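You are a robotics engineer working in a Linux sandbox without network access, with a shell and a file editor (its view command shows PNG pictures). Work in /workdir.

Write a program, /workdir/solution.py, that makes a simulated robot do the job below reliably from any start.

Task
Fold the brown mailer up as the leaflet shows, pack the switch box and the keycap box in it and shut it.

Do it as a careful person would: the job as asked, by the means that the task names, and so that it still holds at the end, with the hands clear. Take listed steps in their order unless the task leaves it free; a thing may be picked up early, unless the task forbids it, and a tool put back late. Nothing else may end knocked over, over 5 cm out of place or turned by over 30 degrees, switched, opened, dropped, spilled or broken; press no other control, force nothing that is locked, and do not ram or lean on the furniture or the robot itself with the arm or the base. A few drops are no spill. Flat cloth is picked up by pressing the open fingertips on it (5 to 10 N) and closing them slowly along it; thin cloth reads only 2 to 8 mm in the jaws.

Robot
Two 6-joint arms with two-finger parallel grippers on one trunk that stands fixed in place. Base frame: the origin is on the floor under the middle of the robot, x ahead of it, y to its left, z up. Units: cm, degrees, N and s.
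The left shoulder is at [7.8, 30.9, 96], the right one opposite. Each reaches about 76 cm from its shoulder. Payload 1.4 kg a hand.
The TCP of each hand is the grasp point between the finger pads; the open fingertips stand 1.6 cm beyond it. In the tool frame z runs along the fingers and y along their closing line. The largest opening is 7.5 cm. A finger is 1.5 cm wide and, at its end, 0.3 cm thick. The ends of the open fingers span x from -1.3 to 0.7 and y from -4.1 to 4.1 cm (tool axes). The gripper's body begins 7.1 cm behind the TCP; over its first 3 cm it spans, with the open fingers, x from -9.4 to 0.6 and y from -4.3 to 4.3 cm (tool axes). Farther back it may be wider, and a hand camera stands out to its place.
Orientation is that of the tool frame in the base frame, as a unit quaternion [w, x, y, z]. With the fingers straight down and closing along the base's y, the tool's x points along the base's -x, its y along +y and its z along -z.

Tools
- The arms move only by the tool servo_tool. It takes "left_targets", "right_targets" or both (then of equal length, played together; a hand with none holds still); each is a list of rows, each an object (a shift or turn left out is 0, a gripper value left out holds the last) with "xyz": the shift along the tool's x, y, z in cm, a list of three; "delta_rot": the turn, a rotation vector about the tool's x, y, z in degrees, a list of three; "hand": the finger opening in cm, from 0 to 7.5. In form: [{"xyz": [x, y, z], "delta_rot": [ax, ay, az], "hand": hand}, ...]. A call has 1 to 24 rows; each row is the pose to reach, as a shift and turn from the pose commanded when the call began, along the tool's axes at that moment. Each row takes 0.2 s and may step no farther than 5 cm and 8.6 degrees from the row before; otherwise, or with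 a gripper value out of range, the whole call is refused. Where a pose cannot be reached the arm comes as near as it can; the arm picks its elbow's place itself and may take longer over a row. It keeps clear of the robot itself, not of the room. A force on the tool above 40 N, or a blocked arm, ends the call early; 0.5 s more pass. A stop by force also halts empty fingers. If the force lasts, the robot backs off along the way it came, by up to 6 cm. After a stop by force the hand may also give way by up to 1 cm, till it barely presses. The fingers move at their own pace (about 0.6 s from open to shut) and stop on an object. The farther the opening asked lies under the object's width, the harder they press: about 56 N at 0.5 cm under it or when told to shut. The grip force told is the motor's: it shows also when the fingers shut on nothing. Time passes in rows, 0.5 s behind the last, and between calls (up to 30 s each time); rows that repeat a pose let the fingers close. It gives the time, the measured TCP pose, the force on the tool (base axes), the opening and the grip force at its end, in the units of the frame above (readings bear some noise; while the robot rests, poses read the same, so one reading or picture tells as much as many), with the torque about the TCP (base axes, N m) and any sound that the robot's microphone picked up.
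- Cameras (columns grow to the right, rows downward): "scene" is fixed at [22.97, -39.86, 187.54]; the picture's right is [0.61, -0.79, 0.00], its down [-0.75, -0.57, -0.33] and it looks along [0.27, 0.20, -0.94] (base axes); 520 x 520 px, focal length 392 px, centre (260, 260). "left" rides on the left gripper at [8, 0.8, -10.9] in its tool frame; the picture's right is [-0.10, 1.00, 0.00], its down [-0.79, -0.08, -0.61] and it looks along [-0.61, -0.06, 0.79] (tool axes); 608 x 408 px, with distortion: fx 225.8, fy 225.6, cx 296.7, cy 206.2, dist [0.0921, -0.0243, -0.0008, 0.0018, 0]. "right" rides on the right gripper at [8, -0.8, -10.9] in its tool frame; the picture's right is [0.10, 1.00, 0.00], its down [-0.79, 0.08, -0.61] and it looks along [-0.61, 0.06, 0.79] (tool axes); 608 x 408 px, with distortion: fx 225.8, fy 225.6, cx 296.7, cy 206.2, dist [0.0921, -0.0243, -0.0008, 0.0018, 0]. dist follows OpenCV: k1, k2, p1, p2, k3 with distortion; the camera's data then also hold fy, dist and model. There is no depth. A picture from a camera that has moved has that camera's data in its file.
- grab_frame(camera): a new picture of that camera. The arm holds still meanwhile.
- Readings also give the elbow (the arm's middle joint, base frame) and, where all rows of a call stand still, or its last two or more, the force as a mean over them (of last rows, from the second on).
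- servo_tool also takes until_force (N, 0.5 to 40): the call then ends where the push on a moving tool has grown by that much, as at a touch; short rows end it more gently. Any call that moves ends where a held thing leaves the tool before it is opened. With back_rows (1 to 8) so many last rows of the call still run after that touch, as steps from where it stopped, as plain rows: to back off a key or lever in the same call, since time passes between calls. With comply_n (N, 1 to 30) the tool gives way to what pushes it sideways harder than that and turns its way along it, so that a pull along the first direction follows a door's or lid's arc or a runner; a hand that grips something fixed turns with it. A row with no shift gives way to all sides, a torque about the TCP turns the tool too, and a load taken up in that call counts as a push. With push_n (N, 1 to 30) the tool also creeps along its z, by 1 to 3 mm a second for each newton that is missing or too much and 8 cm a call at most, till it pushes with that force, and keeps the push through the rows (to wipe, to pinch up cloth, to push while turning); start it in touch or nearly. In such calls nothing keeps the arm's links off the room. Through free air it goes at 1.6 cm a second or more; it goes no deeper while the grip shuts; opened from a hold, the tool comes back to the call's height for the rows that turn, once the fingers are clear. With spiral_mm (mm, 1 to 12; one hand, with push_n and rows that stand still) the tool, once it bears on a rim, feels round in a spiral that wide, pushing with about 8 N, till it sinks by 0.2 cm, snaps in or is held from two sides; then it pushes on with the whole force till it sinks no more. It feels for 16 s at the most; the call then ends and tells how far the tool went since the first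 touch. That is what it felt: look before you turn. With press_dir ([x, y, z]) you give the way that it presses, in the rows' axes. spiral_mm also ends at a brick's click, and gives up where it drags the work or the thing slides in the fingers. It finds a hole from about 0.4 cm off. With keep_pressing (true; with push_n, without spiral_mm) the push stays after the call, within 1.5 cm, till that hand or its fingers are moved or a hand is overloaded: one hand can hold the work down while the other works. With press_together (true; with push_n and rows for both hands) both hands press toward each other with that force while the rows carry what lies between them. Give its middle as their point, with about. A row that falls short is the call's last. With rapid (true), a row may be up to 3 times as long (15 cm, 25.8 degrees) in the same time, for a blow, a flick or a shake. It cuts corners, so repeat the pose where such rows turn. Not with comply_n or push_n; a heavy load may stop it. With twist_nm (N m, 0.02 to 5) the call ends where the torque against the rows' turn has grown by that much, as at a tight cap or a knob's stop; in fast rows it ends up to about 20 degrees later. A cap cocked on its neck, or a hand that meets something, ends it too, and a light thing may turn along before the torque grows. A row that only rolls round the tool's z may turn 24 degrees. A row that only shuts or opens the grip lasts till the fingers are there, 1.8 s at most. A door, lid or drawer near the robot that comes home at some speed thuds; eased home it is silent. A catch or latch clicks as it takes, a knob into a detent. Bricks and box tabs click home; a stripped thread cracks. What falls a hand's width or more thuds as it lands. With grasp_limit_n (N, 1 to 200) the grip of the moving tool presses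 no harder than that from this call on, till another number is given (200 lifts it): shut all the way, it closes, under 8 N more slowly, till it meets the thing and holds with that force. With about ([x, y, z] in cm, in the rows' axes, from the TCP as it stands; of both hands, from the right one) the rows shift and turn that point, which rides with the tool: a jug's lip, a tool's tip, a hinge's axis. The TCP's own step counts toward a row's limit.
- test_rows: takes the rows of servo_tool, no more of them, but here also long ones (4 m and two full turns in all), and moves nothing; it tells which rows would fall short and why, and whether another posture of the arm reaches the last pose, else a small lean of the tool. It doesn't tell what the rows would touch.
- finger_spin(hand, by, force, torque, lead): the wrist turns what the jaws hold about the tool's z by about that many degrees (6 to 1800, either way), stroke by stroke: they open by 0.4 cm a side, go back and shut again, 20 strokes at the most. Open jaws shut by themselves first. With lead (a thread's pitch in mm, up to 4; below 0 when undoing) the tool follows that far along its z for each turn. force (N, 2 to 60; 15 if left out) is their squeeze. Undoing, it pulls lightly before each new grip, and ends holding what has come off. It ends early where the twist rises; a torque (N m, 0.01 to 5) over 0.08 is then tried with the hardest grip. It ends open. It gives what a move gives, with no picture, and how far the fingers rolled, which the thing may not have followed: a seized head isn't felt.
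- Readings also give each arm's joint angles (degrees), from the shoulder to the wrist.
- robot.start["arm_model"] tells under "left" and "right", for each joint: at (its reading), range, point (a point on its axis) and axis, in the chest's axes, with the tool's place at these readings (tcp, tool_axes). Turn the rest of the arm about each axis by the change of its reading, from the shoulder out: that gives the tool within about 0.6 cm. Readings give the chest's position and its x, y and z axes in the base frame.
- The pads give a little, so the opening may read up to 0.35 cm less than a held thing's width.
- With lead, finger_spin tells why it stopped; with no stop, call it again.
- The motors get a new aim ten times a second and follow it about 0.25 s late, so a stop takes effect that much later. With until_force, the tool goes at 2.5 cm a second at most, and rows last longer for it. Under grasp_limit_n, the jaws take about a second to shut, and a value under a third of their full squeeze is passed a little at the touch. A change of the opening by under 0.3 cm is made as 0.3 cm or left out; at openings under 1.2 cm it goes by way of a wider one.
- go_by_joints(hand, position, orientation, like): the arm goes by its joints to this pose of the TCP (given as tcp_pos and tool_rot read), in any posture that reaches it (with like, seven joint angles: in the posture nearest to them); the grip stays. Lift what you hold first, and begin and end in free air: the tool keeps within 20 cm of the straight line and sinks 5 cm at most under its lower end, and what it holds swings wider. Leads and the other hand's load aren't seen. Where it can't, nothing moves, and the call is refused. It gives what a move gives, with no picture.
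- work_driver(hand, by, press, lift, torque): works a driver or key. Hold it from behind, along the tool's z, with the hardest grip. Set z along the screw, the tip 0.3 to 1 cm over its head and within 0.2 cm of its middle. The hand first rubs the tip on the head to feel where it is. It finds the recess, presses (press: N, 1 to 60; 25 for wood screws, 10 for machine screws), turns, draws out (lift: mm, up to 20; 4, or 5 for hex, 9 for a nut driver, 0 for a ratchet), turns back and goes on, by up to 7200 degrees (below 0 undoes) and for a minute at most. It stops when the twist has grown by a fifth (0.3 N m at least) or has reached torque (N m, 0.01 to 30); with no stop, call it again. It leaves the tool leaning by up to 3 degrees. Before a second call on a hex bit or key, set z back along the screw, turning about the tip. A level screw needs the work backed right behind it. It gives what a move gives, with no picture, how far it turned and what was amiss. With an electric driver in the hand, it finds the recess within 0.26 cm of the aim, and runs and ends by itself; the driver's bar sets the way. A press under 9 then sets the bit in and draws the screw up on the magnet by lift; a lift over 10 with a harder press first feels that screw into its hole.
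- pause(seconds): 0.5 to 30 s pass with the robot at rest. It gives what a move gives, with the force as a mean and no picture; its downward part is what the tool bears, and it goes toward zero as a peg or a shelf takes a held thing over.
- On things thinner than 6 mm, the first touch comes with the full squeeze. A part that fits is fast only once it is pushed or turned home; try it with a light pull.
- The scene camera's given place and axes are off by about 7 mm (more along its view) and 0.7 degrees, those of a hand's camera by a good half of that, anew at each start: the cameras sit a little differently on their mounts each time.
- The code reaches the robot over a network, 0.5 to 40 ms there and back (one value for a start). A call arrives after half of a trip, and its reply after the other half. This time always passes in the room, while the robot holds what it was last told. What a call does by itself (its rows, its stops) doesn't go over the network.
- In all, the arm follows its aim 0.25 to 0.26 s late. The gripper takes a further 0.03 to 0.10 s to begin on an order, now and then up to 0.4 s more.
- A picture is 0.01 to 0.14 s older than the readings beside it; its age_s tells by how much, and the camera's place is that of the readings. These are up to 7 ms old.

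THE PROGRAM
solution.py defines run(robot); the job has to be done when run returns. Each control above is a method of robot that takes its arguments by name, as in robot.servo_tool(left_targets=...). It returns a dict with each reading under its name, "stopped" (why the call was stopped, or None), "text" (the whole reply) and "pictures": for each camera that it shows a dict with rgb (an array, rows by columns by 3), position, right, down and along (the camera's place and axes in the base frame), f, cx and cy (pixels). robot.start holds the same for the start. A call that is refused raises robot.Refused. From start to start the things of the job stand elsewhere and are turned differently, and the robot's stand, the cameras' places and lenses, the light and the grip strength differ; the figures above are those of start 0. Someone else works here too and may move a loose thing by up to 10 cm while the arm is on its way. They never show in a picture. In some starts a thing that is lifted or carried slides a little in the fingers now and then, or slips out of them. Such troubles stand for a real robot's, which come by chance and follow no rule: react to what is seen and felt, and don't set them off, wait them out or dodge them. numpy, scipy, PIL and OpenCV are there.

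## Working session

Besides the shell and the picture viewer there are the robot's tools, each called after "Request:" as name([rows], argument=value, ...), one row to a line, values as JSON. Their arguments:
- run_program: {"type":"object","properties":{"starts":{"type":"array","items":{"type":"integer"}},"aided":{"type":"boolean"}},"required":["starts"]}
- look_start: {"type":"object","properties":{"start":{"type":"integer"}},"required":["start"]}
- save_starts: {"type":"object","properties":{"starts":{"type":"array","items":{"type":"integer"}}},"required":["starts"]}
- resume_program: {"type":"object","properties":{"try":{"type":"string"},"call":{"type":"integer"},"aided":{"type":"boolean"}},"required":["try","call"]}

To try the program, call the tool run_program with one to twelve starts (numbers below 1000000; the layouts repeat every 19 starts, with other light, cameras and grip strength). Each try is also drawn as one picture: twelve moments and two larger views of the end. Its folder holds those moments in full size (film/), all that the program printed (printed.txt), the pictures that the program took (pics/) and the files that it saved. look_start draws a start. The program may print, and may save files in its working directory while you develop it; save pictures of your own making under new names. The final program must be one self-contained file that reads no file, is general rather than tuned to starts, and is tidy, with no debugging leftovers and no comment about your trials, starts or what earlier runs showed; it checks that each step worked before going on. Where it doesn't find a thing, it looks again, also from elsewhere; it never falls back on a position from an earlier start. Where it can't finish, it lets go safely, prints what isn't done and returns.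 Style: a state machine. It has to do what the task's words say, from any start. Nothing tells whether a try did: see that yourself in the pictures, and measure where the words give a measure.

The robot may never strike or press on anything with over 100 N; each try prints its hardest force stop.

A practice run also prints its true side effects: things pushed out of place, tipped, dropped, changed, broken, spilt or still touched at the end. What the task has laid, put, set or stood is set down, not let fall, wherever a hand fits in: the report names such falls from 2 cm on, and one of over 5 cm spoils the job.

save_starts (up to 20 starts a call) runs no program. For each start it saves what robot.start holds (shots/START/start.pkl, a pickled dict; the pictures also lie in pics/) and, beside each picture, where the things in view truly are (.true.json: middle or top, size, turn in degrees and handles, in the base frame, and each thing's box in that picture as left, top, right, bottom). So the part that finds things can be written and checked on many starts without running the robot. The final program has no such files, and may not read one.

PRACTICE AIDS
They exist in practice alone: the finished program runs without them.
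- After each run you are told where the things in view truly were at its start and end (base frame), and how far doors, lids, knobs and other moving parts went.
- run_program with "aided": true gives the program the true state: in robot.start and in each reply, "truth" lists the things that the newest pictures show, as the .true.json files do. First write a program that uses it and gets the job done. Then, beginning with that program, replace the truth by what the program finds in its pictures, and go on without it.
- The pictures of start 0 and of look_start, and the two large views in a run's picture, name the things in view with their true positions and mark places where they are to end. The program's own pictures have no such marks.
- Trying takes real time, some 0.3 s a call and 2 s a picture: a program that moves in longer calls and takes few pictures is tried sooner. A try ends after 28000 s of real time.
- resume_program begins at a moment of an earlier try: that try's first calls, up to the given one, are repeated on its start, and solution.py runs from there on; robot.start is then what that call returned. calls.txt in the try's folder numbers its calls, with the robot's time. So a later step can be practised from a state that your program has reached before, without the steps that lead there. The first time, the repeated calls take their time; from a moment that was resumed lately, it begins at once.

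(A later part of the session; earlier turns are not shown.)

```bash
cd /workdir && cat src/a_motion.py src/b_model.py
```

```text
import numpy as np
import cv2

HANDS = ("left", "right")
UP = np.array([0.0, 0.0, 1.0])
TIP = 1.4            # from the TCP to the fingertips, cm


# ---------------------------------------------------------------- geometry

def vec(*a):
    return np.array(a, float)


def unit(v):
    v = np.asarray(v, float)
    return v / np.linalg.norm(v)


def exp_rot(v):
    return cv2.Rodrigues(np.asarray(v, float))[0]


def log_rot(R):
    w = 0.5 * vec(R[2, 1] - R[1, 2], R[0, 2] - R[2, 0], R[1, 0] - R[0, 1])
    s, c = np.linalg.norm(w), 0.5 * (np.trace(R) - 1)
    if s < 1e-5:
        return w if c > 0 else cv2.Rodrigues(R)[0].ravel()
    return w * np.arctan2(s, c) / s


def rot(axis, deg):
    return exp_rot(unit(axis) * np.radians(deg))


def square(R):
    u, _, vt = np.linalg.svd(R)
    return u @ vt


def quat_matrix(q):
    w, x, y, z = unit(q)
    return np.array([[1 - 2 * (y * y + z * z), 2 * (x * y - w * z), 2 * (x * z + w * y)],
                     [2 * (x * y + w * z), 1 - 2 * (x * x + z * z), 2 * (y * z - w * x)],
                     [2 * (x * z - w * y), 2 * (y * z + w * x), 1 - 2 * (x * x + y * y)]])


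def heading(deg):
    return vec(np.cos(np.radians(deg)), np.sin(np.radians(deg)), 0)


def wrap(deg):
    return (deg + 180) % 360 - 180


def lean(toward, deg, yaw):
    """Tool axes: upright with the camera looking along yaw, then the fingers swung by deg toward a heading."""
    upright = np.column_stack([-heading(yaw), heading(yaw + 90), -UP])
    return rot(heading(toward - 90), deg) @ upright


class Aim:
    """A fingertip pose, with the jaw opening and the force that the tip is to exert."""

    def __init__(self, p, R, grip=None, force=(0, 0, 0)):
        self.p, self.R, self.grip, self.force = np.array(p, float), R, grip, np.array(force, float)

    def toward(self, other, s):
        R = self.R @ exp_rot(s * log_rot(self.R.T @ other.R))
        return Aim(self.p + s * (other.p - self.p), R, other.grip, self.force + s * (other.force - self.force))

    def shifted(self, d, grip=None, force=(0, 0, 0)):
        return Aim(self.p + d, self.R, grip, force)


# ---------------------------------------------------------------- arms

class Blocked(Exception):
    """A move ended early."""


class Slipped(Blocked):
    """A move ended because the jaws lost what they held."""


class Bumped(Blocked):
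    """A move ended at the force limit."""


class Arm:
    """One arm: kinematics, calibration, and aims that make up for the joints' friction and softness."""

    PLAY = np.radians([0.26, 0.12, 0.55, 0.45, 0.42, 0.38])     # lag of a moving joint behind its aim
    SAG = np.radians([0, 0.27, -0.1, 0, 0, 0])
    STIFFNESS = vec(80, 80, 80, 10, 10, 10) * 100               # N cm / rad
    JOINTS = [0, 1, 3, 4, 5, 6]

    def __init__(self, name, start):
        model, k = start["arm_model"][name], self.JOINTS
        chest = np.array(start["chest position"], float)
        self.name = name
        self.home = np.radians(model["at"])[k]
        self.limits = np.radians(model["range"])[k]
        self.points = np.array(model["point"])[k] + chest
        self.axes = np.array([unit(a) for a in np.array(model["axis"])[k]])
        self.R0 = square(np.array(model["tool_axes"]).T)
        self.p0 = np.array(model["tcp"]) + chest + TIP * self.R0[:, 2]
        self.offset = np.zeros(6)        # true joint angles less the read ones
        self.read(start)
        self.resync()

    def fk(self, q):
        """Fingertip place, tool axes and Jacobian."""
        R, t, points, axes = np.eye(3), np.zeros(3), np.empty((6, 3)), np.empty((6, 3))
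        for i in range(6):
            points[i], axes[i] = R @ self.points[i] + t, R @ self.axes[i]
            r = exp_rot(self.axes[i] * (q[i] - self.home[i]))
            t, R = t + R @ (self.points[i] - r @ self.points[i]), R @ r
        p = R @ self.p0 + t
        return p, R @ self.R0, np.vstack([np.cross(axes, p - points).T, axes.T])

    def ik(self, p, R, q, margin=0.0):
        """Joint angles nearest to a pose, and what is left of the error; the tip's place goes before its axes."""
        weight = vec(1, 1, 1, 6, 6, 6)
        low, high = self.limits[:, 0] + margin, self.limits[:, 1] - margin
        low[2] += 3 * margin
        for _ in range(40):
            here, axes, J = self.fk(q)
            e, J = weight * np.r_[p - here, log_rot(R @ axes.T)], weight[:, None] * J
            step = np.linalg.solve(J.T @ J + 0.3 * np.eye(6), J.T @ e)
            free = ~((q <= low) & (step < 0) | (q >= high) & (step > 0))
            if not free.all():
                J = J * free
                step = np.linalg.solve(J.T @ J + 0.3 * np.eye(6), J.T @ e)
            q = np.clip(q + step * min(1.0, 0.4 / (np.abs(step).max() + 1e-12)), low, high)
            if np.abs(step).max() < 1e-4:
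                break
        return q, np.linalg.norm(e)

    def read(self, reply):
        n = self.name
        R = quat_matrix(reply[n + "_tool_rot"])
        self.reading = (np.array(reply[n + "_tcp_pos"], float), R)
        self.q = self.ik(self.reading[0] + TIP * R[:, 2], R, np.radians(reply[n + "_joint angles"])[self.JOINTS], -0.05)[0]
        self.gap = reply[n + "_finger_gap"]
        self.force = np.array(reply[n + "_ft_force"], float)

    def pose(self):
        """Where the fingertips truly are."""
        return Aim(*self.fk(self.q + self.offset)[:2])

    def resync(self):
        self.sent, self.slack = self.reading, False          # slack: a stop of the other arm has voided this one's aim
        self.goal, self.q_goal = self.pose(), self.q.copy()
        self.lead, self.nudge, self.effort = np.zeros(6), np.zeros(6), np.zeros(6)

    def command(self, aim):
        """The TCP pose to send so that the fingertips get to aim."""
        q = self.ik(aim.p, aim.R, self.q_goal + self.offset, np.radians(5))[0] - self.offset
        step = q - self.q_goal
        self.lead = np.clip(self.lead + 6 * step / np.radians(0.5), -1, 1)
        self.nudge *= np.exp(-np.abs(step) / np.radians(2))
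        self.goal, self.q_goal, self.slack = aim, q, False
        _, R, J = self.fk(q)
        shoulder = vec(0, 1, 0, 0, 0, 0) * np.radians(abs(J[2, 1] - np.cross(J[3:, 1], 13 * R[:, 2])[2]))
        q = q + self.lead * (self.PLAY + 0.019 * shoulder) + self.SAG - 0.01 * shoulder
        q = q + self.nudge + self.effort + J[:3].T @ aim.force / self.STIFFNESS
        p, R, _ = self.fk(np.clip(q, self.limits[:, 0] + 0.03, self.limits[:, 1] - 0.03))
        return p - TIP * R[:, 2], R

    def miss(self):
        return self.fk(self.q_goal + self.offset)[0] - self.pose().p

    def correct(self):
        """Lean each joint's aim toward what is left of its error."""
        J = self.fk(self.q_goal)[2] * vec(1, 1, 1, 12, 12, 12)[:, None]
        e = np.linalg.solve(J.T @ J + 60 * np.eye(6), J.T @ J @ (self.q_goal - self.q))
        off = np.abs(e) > np.radians(0.1)
        gain = np.interp(self.lead * np.sign(e), [-0.7, 0.5, 0.7], [-0.5, 0, 0.8])      # a joint that turns back overshoots
        self.nudge = np.clip(self.nudge + gain * e * off, -0.05, 0.05)
        self.lead = np.where(off, np.sign(e), self.lead)

    def strain(self, most):
        """Push harder toward the aim, by no more than so many newtons."""
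        levers = np.maximum(np.linalg.norm(self.fk(self.q_goal)[2][:3], axis=0), 6)
        effort = self.effort + 0.9 * (self.q_goal - self.q)
        self.effort = np.clip(effort, -most * levers / self.STIFFNESS, most * levers / self.STIFFNESS)


class Rig:
    """Both arms, moved along paths of fingertip aims."""

    def __init__(self, robot):
        self.robot, self.reply, self.heard = robot, robot.start, ""
        self.arms = {h: Arm(h, robot.start) for h in HANDS}

    def take(self, reply):
        self.reply = reply
        self.heard += " ".join(line for line in reply["text"].split("\n") if "click" in line or "thud" in line)
        for arm in self.arms.values():
            arm.read(reply)

    def move(self, paths, speed=18.0, **options):
        """Play the hands' paths together, point by point; speed in cm/s."""
        paths = {**{h: arm.goal for h, arm in self.arms.items() if arm.slack}, **paths}
        paths = {h: p if isinstance(p, list) else [p] for h, p in paths.items()}
        rows = {h: [] for h in paths}
        for k in range(max(map(len, paths.values()))):
            legs = {h: (self.arms[h].goal, p[min(k, len(p) - 1)]) for h, p in paths.items()}
            count = max(max(np.linalg.norm(b.p - a.p) / (0.2 * speed), np.linalg.norm(log_rot(a.R.T @ b.R)) / 0.11,
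                            np.linalg.norm(b.force - a.force) / 2.0, 1) for a, b in legs.values())
            count = int(np.ceil(count - 1e-6))
            for i in range(1, count + 1):
                for h, (a, b) in legs.items():
                    rows[h].append((*self.arms[h].command(a.toward(b, i / count)), b.grip))
        self.send(rows, options)

    def send(self, rows, options):
        rows = self.subdivide(rows)
        for first in range(0, len(next(iter(rows.values()))), 24):
            targets = {}
            for h, line in rows.items():
                p0, R0 = self.arms[h].sent
                targets[h + "_targets"] = [
                    {"xyz": (R0.T @ (p - p0)).tolist(), "delta_rot": np.degrees(log_rot(R0.T @ R)).tolist(),
                     **({} if grip is None else {"hand": float(grip)})} for p, R, grip in line[first:first + 24]]
                self.arms[h].sent = line[first:first + 24][-1][:2]
            self.take(self.robot.servo_tool(**targets, **options))
            if self.reply["stopped"] or "out of reach" in self.reply["text"]:
                for h, arm in self.arms.items():
                    if h in rows and (h + " hand" in self.reply["text"] or not arm.goal.force.any()):
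                        arm.resync()
                    elif self.reply["stopped"]:
                        arm.sent, arm.slack = arm.reading, True
                why = self.reply["stopped"] or next(line for line in self.reply["text"].split("\n") if "out of reach" in line)
                raise (Slipped if "left the tool" in why else Bumped if "force" in why else Blocked)(why)

    def subdivide(self, rows):
        """Split the rows that step farther than the servo allows."""
        last = {h: Aim(*self.arms[h].sent) for h in rows}
        out = {h: [] for h in rows}
        for step in zip(*rows.values()):
            aims = {h: Aim(*row) for h, row in zip(rows, step)}
            count = int(1 + max(max(np.linalg.norm(a.p - last[h].p) / 4.7, np.linalg.norm(log_rot(last[h].R.T @ a.R)) / 0.14)
                                for h, a in aims.items()))
            for h, a in aims.items():
                out[h] += [(b.p, b.R, b.grip) for b in (last[h].toward(a, (i + 1) / count) for i in range(count))]
            last = aims
        return out

    def settle(self, hands, within=0.2, tries=3):
        """Bring the hands onto their aims by what the readings tell."""
        for _ in range(tries):
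            off = [self.arms[h] for h in hands if np.linalg.norm(self.arms[h].miss()) > within]
            if not off:
                break
            for arm in off:
                arm.correct()
            self.move({arm.name: arm.goal for arm in off})

    def anchor(self, hand):
        """In free air, give the servo an absolute aim; rows count from it."""
        try:
            reply = self.robot.go_by_joints(hand=hand, position=self.reply[hand + "_tcp_pos"],
                                            orientation=self.reply[hand + "_tool_rot"], like=self.reply[hand + "_joint angles"])
        except self.robot.Refused:
            return
        self.arms[hand].resync()
        self.take(reply)


# ---------------------------------------------------------------- the mailer and the boxes

TABLE = 74.0         # height of the table top
BOARD = 0.3          # thickness of the card
MID = BOARD / 2


def whole(half):
    return half + [(u, -v) for u, v in half[::-1] if v]


def cut_blank():
    """The flat blank's panels as name: (parent, point on the crease, direction away from it, outline).

    u runs from the floor's middle toward the lid and v to the left; a name's last sign tells the side.
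    """
    panels = {
        "floor": (None, (0, 0), (1, 0), whole([(-5.15, 8.85), (5.15, 8.85)])),
        "front": ("floor", (-5.15, 0), (-1, 0), whole([(-9.9, 0), (-10.2, 0.7), (-10.9, 1), (-10.9, 8.5), (-5.15, 8.5)])),
        "back": ("floor", (5.15, 0), (1, 0), whole([(5.15, 8.5), (11, 8.5)])),
        "lid": ("back", (11, 0), (1, 0), whole([(11, 7.75), (20.93, 7.75)])),
        "flap": ("lid", (20.93, 0), (1, 0), whole([(20.93, 7.3), (24.5, 7.2), (25.6, 6.7), (26.05, 5.7)])),
    }
    ear = [(5.5, 8.5), (5.5, 13), (5.8, 13.3), (9.2, 13.3), (10.75, 11), (10.75, 8.5)]
    wing = [(11.2, 7.75), (11.9, 9.6), (13.5, 11.3), (15.8, 12.65), (18.3, 12.65), (20.2, 7.75)]
    for s, tag in ((1, "+"), (-1, "-")):
        for name, parent, crease, outline in (
                ("front_ear", "front", 8.5, [(-u, v) for u, v in ear]),
                ("back_ear", "back", 8.5, ear),
                ("wing", "lid", 7.75, wing),
                ("outer", "floor", 8.85, [(-5.15, 8.85), (-5.15, 14.62), (5.15, 14.62), (5.15, 8.85)]),
                ("top", "outer" + tag, 14.62, [(-4.8, 14.62), (-4.8, 15.32), (4.8, 15.32), (4.8, 14.62)]),
                ("inner", "top" + tag, 15.32, [(-4.75, 15.32), (-4.75, 20.95), (4.75, 20.95), (4.75, 15.32)])):
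            panels[name + tag] = (parent, (0, s * crease), (0, s), [(u, s * v) for u, v in outline])
    return panels


PANELS = cut_blank()
NAMES = list(PANELS)
CREASES = NAMES[1:]


SIDE = ("outer", "top", "inner")
SIDE_SHAPES = np.array([(0, 0, 0), (35, 5, 5), (46, 24, 28), (48, 41, 65), (85, 55, 85), (90, 75, 104)])      # in which a loose side may rest
LID_SHAPES = [(lid, flap) for lid in range(0, 70, 6) for flap in (60, 75, 90)] + [(70, 104), (77, 100), (84, 95), (91, 88)]     # and the lid with its flap


def lineage(name):
    """The creases that carry a panel."""
    return [] if name == "floor" else [name] + lineage(PANELS[name][0])


def panel_raster():
    """The flat blank at ten cells to the cm, each cell holding its panel's number."""
    raster = np.full((600, 600), -1, np.int32)
    for k, name in enumerate(NAMES):
        cv2.fillPoly(raster, [np.int32(np.round(np.array(PANELS[name][3])[:, ::-1] * 10 + 300))], k)
    return raster


RASTER = panel_raster()


def panel_at(uv):
    cell = np.clip(uv * 10 + 300.5, 0, 599).astype(int)
    return RASTER[cell[..., 0], cell[..., 1]]


def rim_samples():
    """Points along the panels' outlines: place, outward normal, panel, and the crease they lie on (or -1)."""
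    rows = []
    for k, name in enumerate(NAMES):
        outline = np.array(PANELS[name][3], float)
        for a, b in zip(outline, np.roll(outline, -1, 0)):
            count, d = int(np.linalg.norm(b - a) / 0.5), unit(b - a)
            n = vec(d[1], -d[0]) * (1 if panel_at((a + b) / 2 + 0.2 * vec(-d[1], d[0])) == k else -1)
            for i in range(count if count > 1 else 0):
                p = a + (b - a) * (i + 0.5) / count
                other = panel_at(p + 0.16 * n)
                joined = other >= 0 and (PANELS[name][0] == NAMES[other] or PANELS[NAMES[other]][0] == name)
                rows.append((*p, *n, k, max(k, other) if joined else -1))
    rows = np.array(rows)
    return rows[:, :2], rows[:, 2:4], rows[:, 4].astype(int), rows[:, 5].astype(int)


RIM, RIM_NORMAL, RIM_PANEL, RIM_CREASE = rim_samples()


class Mailer:
    """Where the mailer's floor lies, and how far each crease is folded."""

    def __init__(self, x, y, yaw):
        self.pose = vec(x, y, yaw)
        self.fold = dict.fromkeys(CREASES, 0.0)
        self.doubt = {}                  # how far off the angle of each crease that has been worked may be

    def frames(self, **fold):
        """For each panel the turn and shift that take it from the flat blank to its place, in the floor's axes."""
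        frames = {"floor": (np.eye(3), np.zeros(3))}
        for name in CREASES:
            parent, pivot, away, _ = PANELS[name]
            R, t = frames[parent]
            r = exp_rot(np.radians(fold.get(name, self.fold[name])) * vec(away[1], -away[0], 0))
            pivot = vec(*pivot, MID)
            frames[name] = (R @ r, t + R @ (pivot - r @ pivot))
        return frames

    def place(self):
        return rot(UP, self.pose[2]), vec(*self.pose[:2], TABLE)

    def placed(self):
        """The panels' turns and the shifts of their middle planes, in the base frame."""
        R0, t0 = self.place()
        R, t = map(np.array, zip(*self.frames().values()))
        return R0 @ R, (t + MID * R[:, :, 2]) @ R0.T + t0

    def polygons(self):
        return [np.array(PANELS[name][3]) @ R[:, :2].T + t for name, R, t in zip(NAMES, *self.placed())]


class Box:
    """One of the things to pack; pose is its middle and the heading of its length."""

    HEIGHT = 1.7

    def __init__(self, name, length, width, colour):
        self.name, self.length, self.width, self.colour = name, length, width, colour
        self.pose, self.base, self.packed = None, TABLE, False
        self.lean = 22                   # how far the fingers that hold it lean along its length
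        self.astray = False              # whether it has been carried off and may lie in the mailer

    def fits(self, gap):
        """Whether jaws that read this gap hold the box across its width."""
        return abs(gap - self.width + 0.1) < 0.45

    def corners(self, pose, margin=0.0):
        along, across = (self.length / 2 + margin) * heading(pose[2]), (self.width / 2 + margin) * heading(pose[2] + 90)
        return np.array([vec(*pose[:2], self.base + z) + a * along + b * across
                         for z in (0, self.HEIGHT) for a, b in ((1, 1), (1, -1), (-1, -1), (-1, 1))])
```

```bash
cd /workdir && sed -n 1,130p src/e_job.py
```

```text
# ---------------------------------------------------------------- the job

PARK = Aim((33, 35, 96), lean(0, 10, 0), 7.5)
BESIDE = Aim((0, 24, 13), slant(44, 5), 0)       # from where a hand sees its side wall
WATCH = Aim((-7, 17, 16), lean(-72, 46, -72), 7.5)        # from where it sees the lid and the flap edge on
EAR_IN = 62          # an ear that is folded in this far gives way to the side wall
TURN = 43            # the mailer's heading while a hand reaches round its walls
ANYWHERE = range(34, 69, 7), range(-28, 29, 7), range(-180, 180, 24)      # guesses at the mailer's x, y and heading


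def footprint(polygons, mask=None):
    """The cells of the table map that the polygons cover."""
    mask = np.zeros(CELLS.shape[:2], np.uint8) if mask is None else mask
    for polygon in polygons:
        cv2.fillPoly(mask, [np.int32(8 * (polygon[:, :2] - CELLS[0, 0, :2])[:, ::-1])], 1, shift=3)
    return mask


class Job:
    """The state machine: each state does one step, and what is seen after it decides on the next."""

    TRIES = {"survey": 5, "calibrate": 4, "clear_table": 8, "place": 10, "fold_side": 6, "seat_side": 7, "pack": 8, "recover": 5}
    WORKED = {"lift_front": ("front", "front_ear"), "fold_front": ("front",), "fold_back": ("back", "back_ear"),
              "fold_ears": ("front_ear", "back_ear"), "fold_side": ("front_ear", "back_ear"),
              "bend_flap": ("flap",), "set_flap": ("flap",), "bend_wing": ("wing",), "squash_wing": ("wing",), "shut": ("lid", "flap")}

    def __init__(self, robot):
        self.robot, self.rig = robot, Rig(robot)
        self.sight, self.mailer = Sight(self.rig), Mailer(45, 0, 0)
        self.left, self.right = self.hands = [Hand(name, self.rig, self.mailer) for name in HANDS]
        self.boxes = [Box("switch box", 9.0, 4.6, "yellow"), Box("keycap box", 8.5, 4.0, "purple")]
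        self.views, self.free, self.spot = [], None, None
        self.cleared, self.flap_set, self.tries = False, False, {}
        self.state = ("survey",)

    def other(self, hand):
        return self.right if hand is self.left else self.left

    # ------------------------------------------------------------ looking

    def look(self, *hands, slack=(1.0, 1.0, 3.0)):
        """Update the mailer from these hands' pictures; gives how far it lay from where it was thought to be."""
        mailer, views = self.mailer, [self.sight.view(hand.name) for hand in hands]
        before, fold = mailer.pose.copy(), dict(mailer.fold)
        best = self.sight.track(mailer, views, slack), mailer.pose, mailer.fold, self.sight.doubt
        nearby = [centre + np.arange(-reach, reach + 1, reach / 2) for centre, reach in zip(before, (10, 10, 36))]
        for grid in (nearby, ANYWHERE)[:len(hands)]:
            if best[0] < 0.75:
                mailer.fold = fold
                for mailer.pose in self.sight.search(mailer, views, *grid)[:3]:
                    mailer.fold = dict(fold)
                    found = self.sight.track(mailer, views, (3, 3, 8)), mailer.pose, mailer.fold, self.sight.doubt
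                    best = max(best, found, key=lambda b: b[0])
        shift = np.abs(wrap(best[1] - before) / (1, 1, 4)).max()
        if best[0] < (0.55 if shift < 3 else 0.7):
            mailer.pose, mailer.fold = before, fold
            raise Setback("the mailer isn't to be seen")
        _, mailer.pose, mailer.fold, doubt = best
        mailer.pose[2] = wrap(mailer.pose[2])
        mailer.doubt = {c: min(old, 5) if doubt[c] < 4 else old for c, old in mailer.doubt.items()}
        self.views = views
        return shift

    def approach(self, hand, *path):
        """Take a free hand along a path, and look from its end till the mailer is where it is thought to be."""
        for _ in range(3):
            hand.go(*path)
            self.rig.anchor(hand.name)
            path = path[-1:]
            if self.look(hand) < 1.5:
                return
        raise Setback("the mailer doesn't stay where it was seen")

    def park(self, *hands):
        self.rig.move({hand.name: hand.mirrored(PARK) for hand in hands})

    def let_go(self, hand):
        """Open the jaws a little and draw the hand back along its fingers."""
        here, hand.holding = hand.here(), False
        here = here.shifted(0, 0 if hand.arm.gap < 0.08 else min(hand.arm.gap + 2.3, 7.5))
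        hand.relax()
        hand.knead(here, here, here, backed(here, 1), backed(here, 10), speed=12)

    def leave(self, hand):
        if hand.holding:
            self.let_go(hand)

    def overlook(self, tries):
        """Take both hands to where their cameras see the whole work place, a little elsewhere at each try."""
        spot = Aim((33 + 3 * (tries % 2 == 0), (17, 28, 13)[(tries - 1) % 3], 103), lean(0, 18 + 3 * ((tries - 1) % 4), 0), 7.5)
        self.rig.move({hand.name: hand.mirrored(spot) for hand in self.hands})

    def survey(self):
        """Find the flat blank."""
        self.overlook(self.tries[self.state])
        self.views = [self.sight.view(name) for name in HANDS]
        for pose in self.sight.search(self.mailer, self.views, *ANYWHERE)[:3]:
            self.mailer.pose = pose
            for view in self.views:
                view.R, view.t, _ = view.eye.pose(view.q)
            if self.sight.fit(self.mailer, self.views, (5, 5, 10), {}, WIDE, sway=8) > 0.75:
                return ("calibrate",)
        return ("survey",)

    def calibrate(self):
        """Learn where the hands and their cameras truly are, from pictures of the blank in several postures."""
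        for hand in self.hands:
            self.park(self.other(hand))
            middle = vec(np.clip(self.mailer.pose[0] + 2, 44, 49), np.clip(hand.sign * self.mailer.pose[1], 0, 12), TABLE)
            for R in (slant(-14, 22), slant(4, 44), slant(42, 8), lean(-90, 36, -85), lean(-20, 14, -40), lean(0, 25, 28)):
                camera = middle - 33 * R @ vec(-0.34, 0, 0.94)
                camera[0] = max(camera[0], 23)
                hand.travel(hand.mirrored(Aim(camera + R @ vec(-8, 0, 12.3), R, 7.5)))
                self.views.append(self.sight.view(hand.name))
                if self.sight.fit(self.mailer, self.views[-1:], (0.01, 0.01, 0.01), {}, WIDE, sway=12) < 0.6:
                    self.views.pop()
                    break
        self.park(*self.hands)
        found = self.sight.fit(self.mailer, self.views, (2, 2, 4), {}, (4, 3, 3, 2), learn=True)
        sway = max(np.linalg.norm(view.eye.pose(view.q)[1] - view.t) for view in self.views)
        for hand in self.hands:
            hand.arm.resync()
        if len(self.views) < 14 or found < 0.7 or sway > 0.8:
            return ("survey",)
        self.choose_spot()
        return ("clear_table",)

    def choose_spot(self):
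```

```bash
cd /workdir && sed -n 605,975p src/e_job.py
```

```text
        self.approach(hand, above, BESIDE)
        hand.seated = hand.side_closed()
        self.note_side(hand, hand.seated)

    # ------------------------------------------------------------ packing

    def turn(self, yaw):
        """Bring the folded mailer to its spot and a heading by its front wall; each hand works the headings of its own side."""
        def pose(yaw):
            return vec(*self.spot, yaw) + (2.5 * abs(yaw) / TURN, 4 * yaw / TURN, 0)       # turned, it lies farther from the table's edge
        grip, clear = self.front_grip(90, r=3.2), Aim((-9, 12, 16), crosswise(28), 2.6)
        for _ in range(2):
            now = self.mailer.pose[2]
            if np.abs((self.mailer.pose - pose(yaw)) / (3, 3, 7)).max() < 1:
                return
            hand = self.left if (now if abs(now) > 15 else yaw + now) > 0 else self.right
            self.park(self.other(hand))
            self.approach(hand, clear, backed(grip.shifted(0, 2.6), 9))
            hand.go(backed(grip.shifted(0, 2.6), 4.5), settle=True)
            hand.holding = True
            hand.go(grip.shifted(0), *gripping(grip, 0), speed=7)
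            self.check_pinch(hand, "the front wall")
            self.carry(hand, pose(yaw * (hand.sign * yaw > 0)), grip)
            self.leave(hand)
            hand.go(clear)

    @staticmethod
    def over(box, u, v, z, tilt):
        """The aim of a hand that holds a box along the mailer's length, with the box's bottom at z."""
        return Aim((u, v, z + 0.85), rot(V, -tilt) @ crosswise(box.lean))

    def way_in(self, box, hand):
        """Aims in the base frame that take a box from over its place to the mailer's side, round the lid and its wing."""
        start, end = hand.local(self.box_grip(box, box.pose, 7)), self.over(box, -5, 15, 8, 15)
        way = [start]
        if start.p[0] > 0:
            for share in np.linspace(0.2, 1, 5):
                aim = start.toward(self.over(box, min(start.p[0], 5.5), 23.7, 7, 15), share)
                lid = vec(5.5, np.clip(aim.p[1], -12.7, 12.7), aim.p[2])
                way.append(aim.shifted(unit(aim.p - lid) * max(11 - np.linalg.norm(aim.p - lid), 0)))
        return [hand.world(aim) for aim in way + [end]]

    def check_packed(self, box, hand, felt=False):
        """Look into the mailer, and note whether the box lies there; felt tells that the hand has set it down there."""
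        box.base, box.packed = TABLE + self.filled(), felt
        self.approach(hand, self.over(box, -2, 4, 11, 15).shifted(0, 7.5))
        pose = self.sight.find_box(box, self.views)
        if pose is not None:
            box.packed = (np.abs(hand.local(self.box_grip(box, pose)).p[:2]) < (3.5, 6)).all()
        hand.go(self.over(box, -6, 14, 13, 15))

    def filled(self):
        return BOARD + Box.HEIGHT * sum(box.packed for box in self.boxes)

    def pack(self, index):
        """Turn the mailer so that the wrist clears its lid, and lay a box in its middle."""
        box, hand = self.boxes[index], self.hands[index]
        self.turn(hand.sign * TURN)
        self.park(self.other(hand))
        if box.astray:
            hand.go(self.over(box, -6, 14, 13, 15))
            self.check_packed(box, hand)
        if not box.packed:
            box.base = TABLE
            self.pick(box, hand)
            box.astray = True
            hand.travel(*self.way_in(box, hand), speed=14)
            self.approach(hand, self.over(box, -2, 4, 8, 15))
            self.check_box(box, hand)
            hand.go(self.over(box, 0, 0, 7, 8), settle=True)
            self.set_down(box, hand, hand.world(self.over(box, 0, 0, self.filled(), 5)))
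            self.check_packed(box, hand, felt=True)

    # ------------------------------------------------------------ the lid

    def hold_side(self, hand):
        def wall(grip, z, u=-2.2, down=0.0):
            return Aim((u, 8.5, z), slant(0, 48), grip, -down * UP)
        self.approach(hand, wall(3.2, 12, -6))
        hand.go(wall(3.2, 8, -3.5), settle=True)
        hand.holding = True
        hand.go(wall(3.2, 4.2), *gripping(wall(0, 4.2), 0), wall(0, 4.2, down=3), speed=8)
        self.check_pinch(hand, "the side wall", 0.6, 1.2)

    def hold_lid(self, hand):
        """Pinch the lid from the side, reaching across its flat wing."""
        def lid(v, grip, lift=0.0):
            angle = hand.angle("lid")
            return Aim(hand.on("lid", 13.7 + lift, v, MID, lid=angle), rot(V, -angle) @ crosswise(70), grip)
        self.approach(hand, lid(19, 5, 3))
        hand.go(lid(13.5, 5), settle=True)
        hand.holding = True
        hand.go(lid(6.3, 5), *gripping(lid(6.3, 0), 0), speed=8)
        self.check_pinch(hand, "the lid")
        hand.expect(3, lid=0)
        hand.go(lid(6.3, 0), speed=4)

    def brace(self, hand, hold):
        """Set the mailer square, and have the other hand take this hold on it unless it has one."""
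        holder = self.other(hand)
        if not holder.holding:
            self.leave(hand)
            self.turn(0)
            self.park(hand)
            hold(holder)

    @staticmethod
    def wing_grip(hand, angle, grip=0):
        lid = hand.angle("lid")
        return Aim(hand.on("wing", 14.4, 10.1, MID, wing=angle), rot(V, 1 - lid) @ lean(angle - 90, 74, angle - 90), grip)

    def hold_wing(self, hand):
        """Pinch a wing, coming along it from its edge."""
        self.approach(hand, backed(self.wing_grip(hand, min(hand.angle("wing"), 92), 4), 11))
        grip = self.wing_grip(hand, min(hand.angle("wing"), 92), 4)
        hand.go(backed(grip, 5), settle=True)
        hand.go(grip, *gripping(grip, 0), speed=8)
        self.check_pinch(hand, "the wing")

    def bend_wing(self, index):
        """Swing a wing in, to break its crease."""
        hand = self.hands[index]
        self.brace(hand, self.hold_side)
        self.hold_wing(hand)
        hand.go(*(self.wing_grip(hand, angle) for angle in np.linspace(hand.angle("wing"), 100, 9)[1:]), speed=4)
        self.robot.pause(seconds=8)
        hand.go(self.wing_grip(hand, 80), self.wing_grip(hand, 58), speed=8)
        self.let_go(hand)
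        hand.expect(8, wing=57)

    def squash_wing(self, index):
        """Sweep a bent wing round with one finger and press it flat on the lid, so that it springs back to about square."""
        hand, R = self.hands[index], crosswise(70)

        def sweep(angle, force=0.0):
            p, ahead = (hand.on("wing", 14.8, 10.7, -0.6, wing=a) for a in (angle, angle + 1))
            return by_finger(p, R, 5, -1, force * unit(ahead - p))

        def astride(grip, behind, force=0.0):
            return by_finger(hand.on("wing", 14.8, 10, MID, wing=180) + behind * U, R, grip, 1, -force * V)
        self.brace(hand, self.hold_side)
        self.approach(hand, sweep(hand.angle("wing")).shifted(vec(0, 8.5, 2), 5))
        start = hand.angle("wing")
        hand.go(sweep(start).shifted(2.5 * V), settle=True)
        for angle in np.linspace(start, 135, 5):
            hand.push(sweep(angle, min(0.5 + (angle - start) / 15, 3.5)))
        hand.go(astride(4, 0.5, 3.5), astride(3, 0.3, 3.5), speed=4)
        hand.relax()
        hand.go(*(astride(grip, 0.1, 3 * min(grip, 1)) for grip in (2, 1, 0.5, 0, 0, 0)))
        self.check_pinch(hand, "the lid and its wing", 0.28, 1.1)
        self.robot.pause(seconds=4)
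        hand.knead(*(astride(grip, 0.6) for grip in (1.5, 3, 4.5, 6, 7, 7)))
        hand.go(astride(7, 0.6).shifted(7 * V), astride(7, 0.6).shifted(vec(0, 13, 3)), speed=12)
        hand.expect(4, wing=101)
        self.look(hand)

    def bend_flap(self):
        """Pinch the tuck flap from the side and swing it over."""
        hand = self.right

        def flap(angle, lid, grip=0, force=0.0):
            return Aim(hand.on("flap", 23.6, 4.4, MID, flap=angle, lid=lid), rot(V, 2 - angle - lid) @ crosswise(66), grip, (force, 0, 0))
        self.brace(hand, self.hold_lid)
        self.approach(hand, backed(flap(hand.angle("flap"), hand.angle("lid"), 4), 12))
        start, lid = hand.angle("flap"), hand.angle("lid")
        hand.go(backed(flap(start, lid, 4), 7), settle=True)
        hand.go(flap(start, lid, 4), *gripping(flap(start, lid), 0), speed=8)
        self.check_pinch(hand, "the tuck flap")
        hand.go(*(flap(angle, -angle / 12, force=min(angle / 20, 2)) for angle in np.linspace(start, 102, 8)[1:]), speed=4)
        self.robot.pause(seconds=12)
        hand.go(flap(85, -4), flap(60, 0), *gripping(flap(60, 0), 3, 3), backed(flap(60, 0, 3), 8), speed=8)
        hand.expect(6, flap=52)

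    @staticmethod
    def tucking(hand, angle, force=0.0):
        """The aim of a hand whose nearer finger bears on the flap, with the other one behind the lid."""
        R = crosswise(56)
        return by_finger(hand.on("flap", 24.7, 1, flap=angle) - 0.7 * R[:, 0], R, 5, -1, force * rot(V, -angle) @ -U)

    def tuck(self, hand, most):
        """Push the flap down to past square."""
        self.approach(hand, self.tucking(hand, hand.angle("flap")).shifted(vec(0, 7, 4), 5))
        start = hand.angle("flap")
        hand.go(self.tucking(hand, start).shifted(2.5 * UP), settle=True)
        for angle in np.linspace(start, most, 4):
            hand.push(self.tucking(hand, angle, min(0.5 + (angle - start) / 14, 4)))

    def set_flap(self):
        """Hold the flap well over for a while, so that it gives more easily when the lid is shut."""
        hand = self.right
        self.brace(hand, self.hold_lid)
        self.tuck(hand, 120)
        self.robot.pause(seconds=12)
        hand.relax()
        hand.go(self.tucking(hand, 90), self.tucking(hand, 60), self.tucking(hand, 60).shifted(vec(0, 7, 4)), speed=10)
        hand.expect(6, flap=73)
        self.look(hand)
        self.flap_set = hand.angle("flap") > 62

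    @staticmethod
    def cage(hand, lid, flap=114, spare=0.0, torque=0.0, tight=0.0):
        """The aim of a hand with one fingertip on the flap and the other on the lid, or spare behind it.

        torque is to bend the lid over; tight draws the hand toward the lid's hinge, which folds the flap farther in.
        """
        back = hand.on("lid", 11 + np.interp(lid, [0, 33, 66], [8.8, 6.8, 6.2]), 1, -spare, lid=lid)
        du, _, dz = back - hand.on("flap", 20.93 + np.interp(lid, [58, 69], [3.5, 2.9]), 1, lid=lid, flap=flap)
        R, axes = rot(V, np.degrees(np.arctan2(-dz, du))) @ crosswise(56), rot(V, -lid)
        force = axes @ (torque / np.linalg.norm(back - (5.15, 1, 6)) * -U + (flap - 75) / 11 * rot(V, -flap) @ -U)
        return by_finger(back - 0.7 * R[:, 0] - tight * axes @ UP, R, np.hypot(du, dz), 1, force)

    def lower_lid(self, hand, watcher):
        """Bring the caged lid down till the flap is behind the front wall; the other hand watches that it stays tucked."""
        lid = start = min(hand.angle("lid"), 42)
        tight = 0.0
        while tight < 1.3:
            hand.push(self.cage(hand, lid, torque=min(8 + 2.5 * (lid - start), 41), tight=tight), speed=3)
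            hand.expect(7, lid=lid + 2, flap=108)
            self.look(watcher)
            if hand.angle("flap") > (101 if lid > 55 else 107) and (lid < 69 or np.linalg.norm(hand.arm.miss()) < 1.1):
                if lid == 69:
                    return
                lid = 69 if lid > 44 else min(lid + 10, 47)
                continue
            tight += 0.2
            if lid > 55:
                lid = start = 40
                hand.relax()
        raise Setback("the flap doesn't go in behind the front wall")

    def shut(self):
        """Tuck the flap in with one finger while the other brings the lid down, and press it home."""
        hand, watcher = self.hands
        self.leave(watcher)
        self.turn(0)
        self.park(watcher)
        watcher.go(WATCH)
        self.tuck(hand, 98)
        for flap, spare in ((100, 0.9), (104, 0.45), (109, 0.1)):
            hand.knead(self.cage(hand, hand.angle("lid"), flap, spare, 4 - 4 * spare), speed=3)
        self.check_pinch(hand, "the lid's corner", 3, 4.4)
        self.lower_lid(hand, watcher)
        hand.relax()
        self.press_lid(hand, (72, -20, 5.6, 3.5), (80, -10, 7.4, 3.5))
        return ("inspect",)

    def press_lid(self, hand, *stages):
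        """Press the lid home with one finger, by way of stages: its angle, the hand's pitch, the jaws' gap and the force."""
        for lid, pitch, gap, force in (*stages, (92, 0, 7.4, 7)):
            R = rot(V, pitch) @ crosswise(56)
            hand.knead(by_finger(hand.on("lid", 17.2, 1, lid=lid) - 0.7 * R[:, 0], R, gap, 1, -force * UP), speed=3)
        self.robot.pause(seconds=6)
        hand.go(hand.here().shifted(vec(0, 3, 6)))

    def inspect(self):
        """See from both sides, and from low down, how the lid has come to rest."""
        self.rig.move({hand.name: hand.world(WATCH) for hand in self.hands})
        self.left.expect(30, lid=70)
        self.left.expect(8, flap=84)
        self.look(*self.hands)

    # ------------------------------------------------------------ after a setback

    def withdraw(self, hand):
        """Get a hand out of whatever it was doing; a box in its jaws goes back to where it was taken from."""
        hand.relax()
        box, here = hand.box, hand.arm.pose()
        if box and box.fits(hand.arm.gap):
            if np.linalg.norm(here.p[:2] - box.pose[:2]) > 2:
                way = self.way_in(box, hand) if box.astray else [self.box_grip(box, box.pose, 7)]
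                nearest = np.argmin([np.linalg.norm(aim.p - here.p) for aim in way])
                hand.travel(Aim((*here.p[:2], TABLE + 9), here.R), *way[nearest::-1], speed=10)
            self.set_down(box, hand, self.box_grip(box, box.pose, -0.1), anyhow=True)
        elif box:
            self.rig.move({hand.name: gripping(here, min(max(hand.arm.gap, box.width) + 0.7, 7.5))}, grasp_limit_n=200)
            hand.box = None
            hand.travel(here.shifted(8 * UP))
        elif np.linalg.norm(here.p - hand.mirrored(PARK).p) > 3 and here.p[2] < TABLE + 24:
            self.let_go(hand)
            hand.travel(hand.arm.goal.shifted(np.clip(TABLE + 20 - hand.arm.goal.p[2], 0, 10) * UP))

    def clear_hands(self):
        for hand in sorted(self.hands, key=lambda hand: hand.holding):
            self.withdraw(hand)
        self.park(*self.hands)

    def recover(self):
        """Let go of everything, and see afresh how the mailer lies."""
        self.clear_hands()
        if self.spot is None:
            return ("survey",)
        self.overlook(self.tries[self.state])
        for name in HANDS:
            self.rig.anchor(name)
        self.look(*self.hands, slack=(3, 3, 10))
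        self.park(*self.hands)
        self.tries[self.state] = 0

    def unsettle(self, name, index=0):
        """Doubt the creases that a step may have left at any angle."""
        hand = self.hands[index]
        for crease in self.WORKED.get(name, ()):
            if not (hand.latched and crease.endswith("ear")):
                hand.expect(22, **{crease: np.clip(hand.angle(crease), 25, 75)})

    # ------------------------------------------------------------ the state machine

    def next_state(self):
        """The first step that isn't done, by what is known of the mailer and the boxes."""
        mailer, fold = self.mailer, self.mailer.fold
        if not self.cleared:
            return ("clear_table",)
        for index, hand in enumerate(self.hands):
            if hand.side_closed() and not (hand.seated or hand.holding):
                return ("seat_side", index)
        if not (self.left.latched and self.right.latched):
            if fold["front"] < 18:
                off = np.abs(mailer.pose - (*self.spot, -5) - (0.5, 0, 0))
                return ("place",) if (off > (3, 4, 15)).any() else ("lift_front",)
            if fold["back"] < 55:
                return ("fold_front",) if fold["front"] < 62 else ("fold_back",)
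            for index, hand in enumerate(self.hands):
                if hand.angle("outer") < 25 and min(hand.angle("front_ear"), hand.angle("back_ear")) < EAR_IN:
                    return ("fold_ears", index)
            return ("fold_side", int(not self.right.latched))
        for index, box in enumerate(self.boxes):
            if not box.packed:
                return ("pack", index)
        if fold["lid"] > 83:
            return None
        if not self.flap_set:
            return ("bend_flap",) if fold["flap"] < 35 else ("set_flap",)
        for index in (1, 0):
            wing = self.hands[index].angle("wing")
            if wing < 87:
                return ("bend_wing", index) if wing < 35 else ("squash_wing", index)
        return ("shut",)

    def step(self):
        state = name, *arguments = self.state
        self.tries[state] = self.tries.get(state, 0) + 1
        if self.tries[state] > self.TRIES.get(name, 4):
            self.state = None
            return
        try:
            self.state = getattr(self, name)(*arguments) or self.next_state()
        except (Setback, Blocked, self.robot.Refused) as trouble:
            print(f"{name}: {trouble}")
            self.unsettle(*state)
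            self.state = ("recover",)

    def left_undone(self):
        undone = [] if self.left.latched and self.right.latched else ["the mailer isn't folded up"]
        undone += [f"the {box.name} isn't packed" for box in self.boxes if not box.packed]
        return undone + ([] if self.mailer.fold["lid"] > 83 else ["the mailer isn't shut"])

    def run(self):
        while self.state:
            self.step()
        for _ in range(3):
            try:
                self.clear_hands()
                break
            except (Setback, Blocked, self.robot.Refused) as trouble:
                print(f"clearing the hands: {trouble}")
        undone = self.left_undone()
        print("Not done: " + "; ".join(undone) if undone else "Done: the mailer is folded, packed and shut.")


def run(robot):
    Job(robot).run()
```

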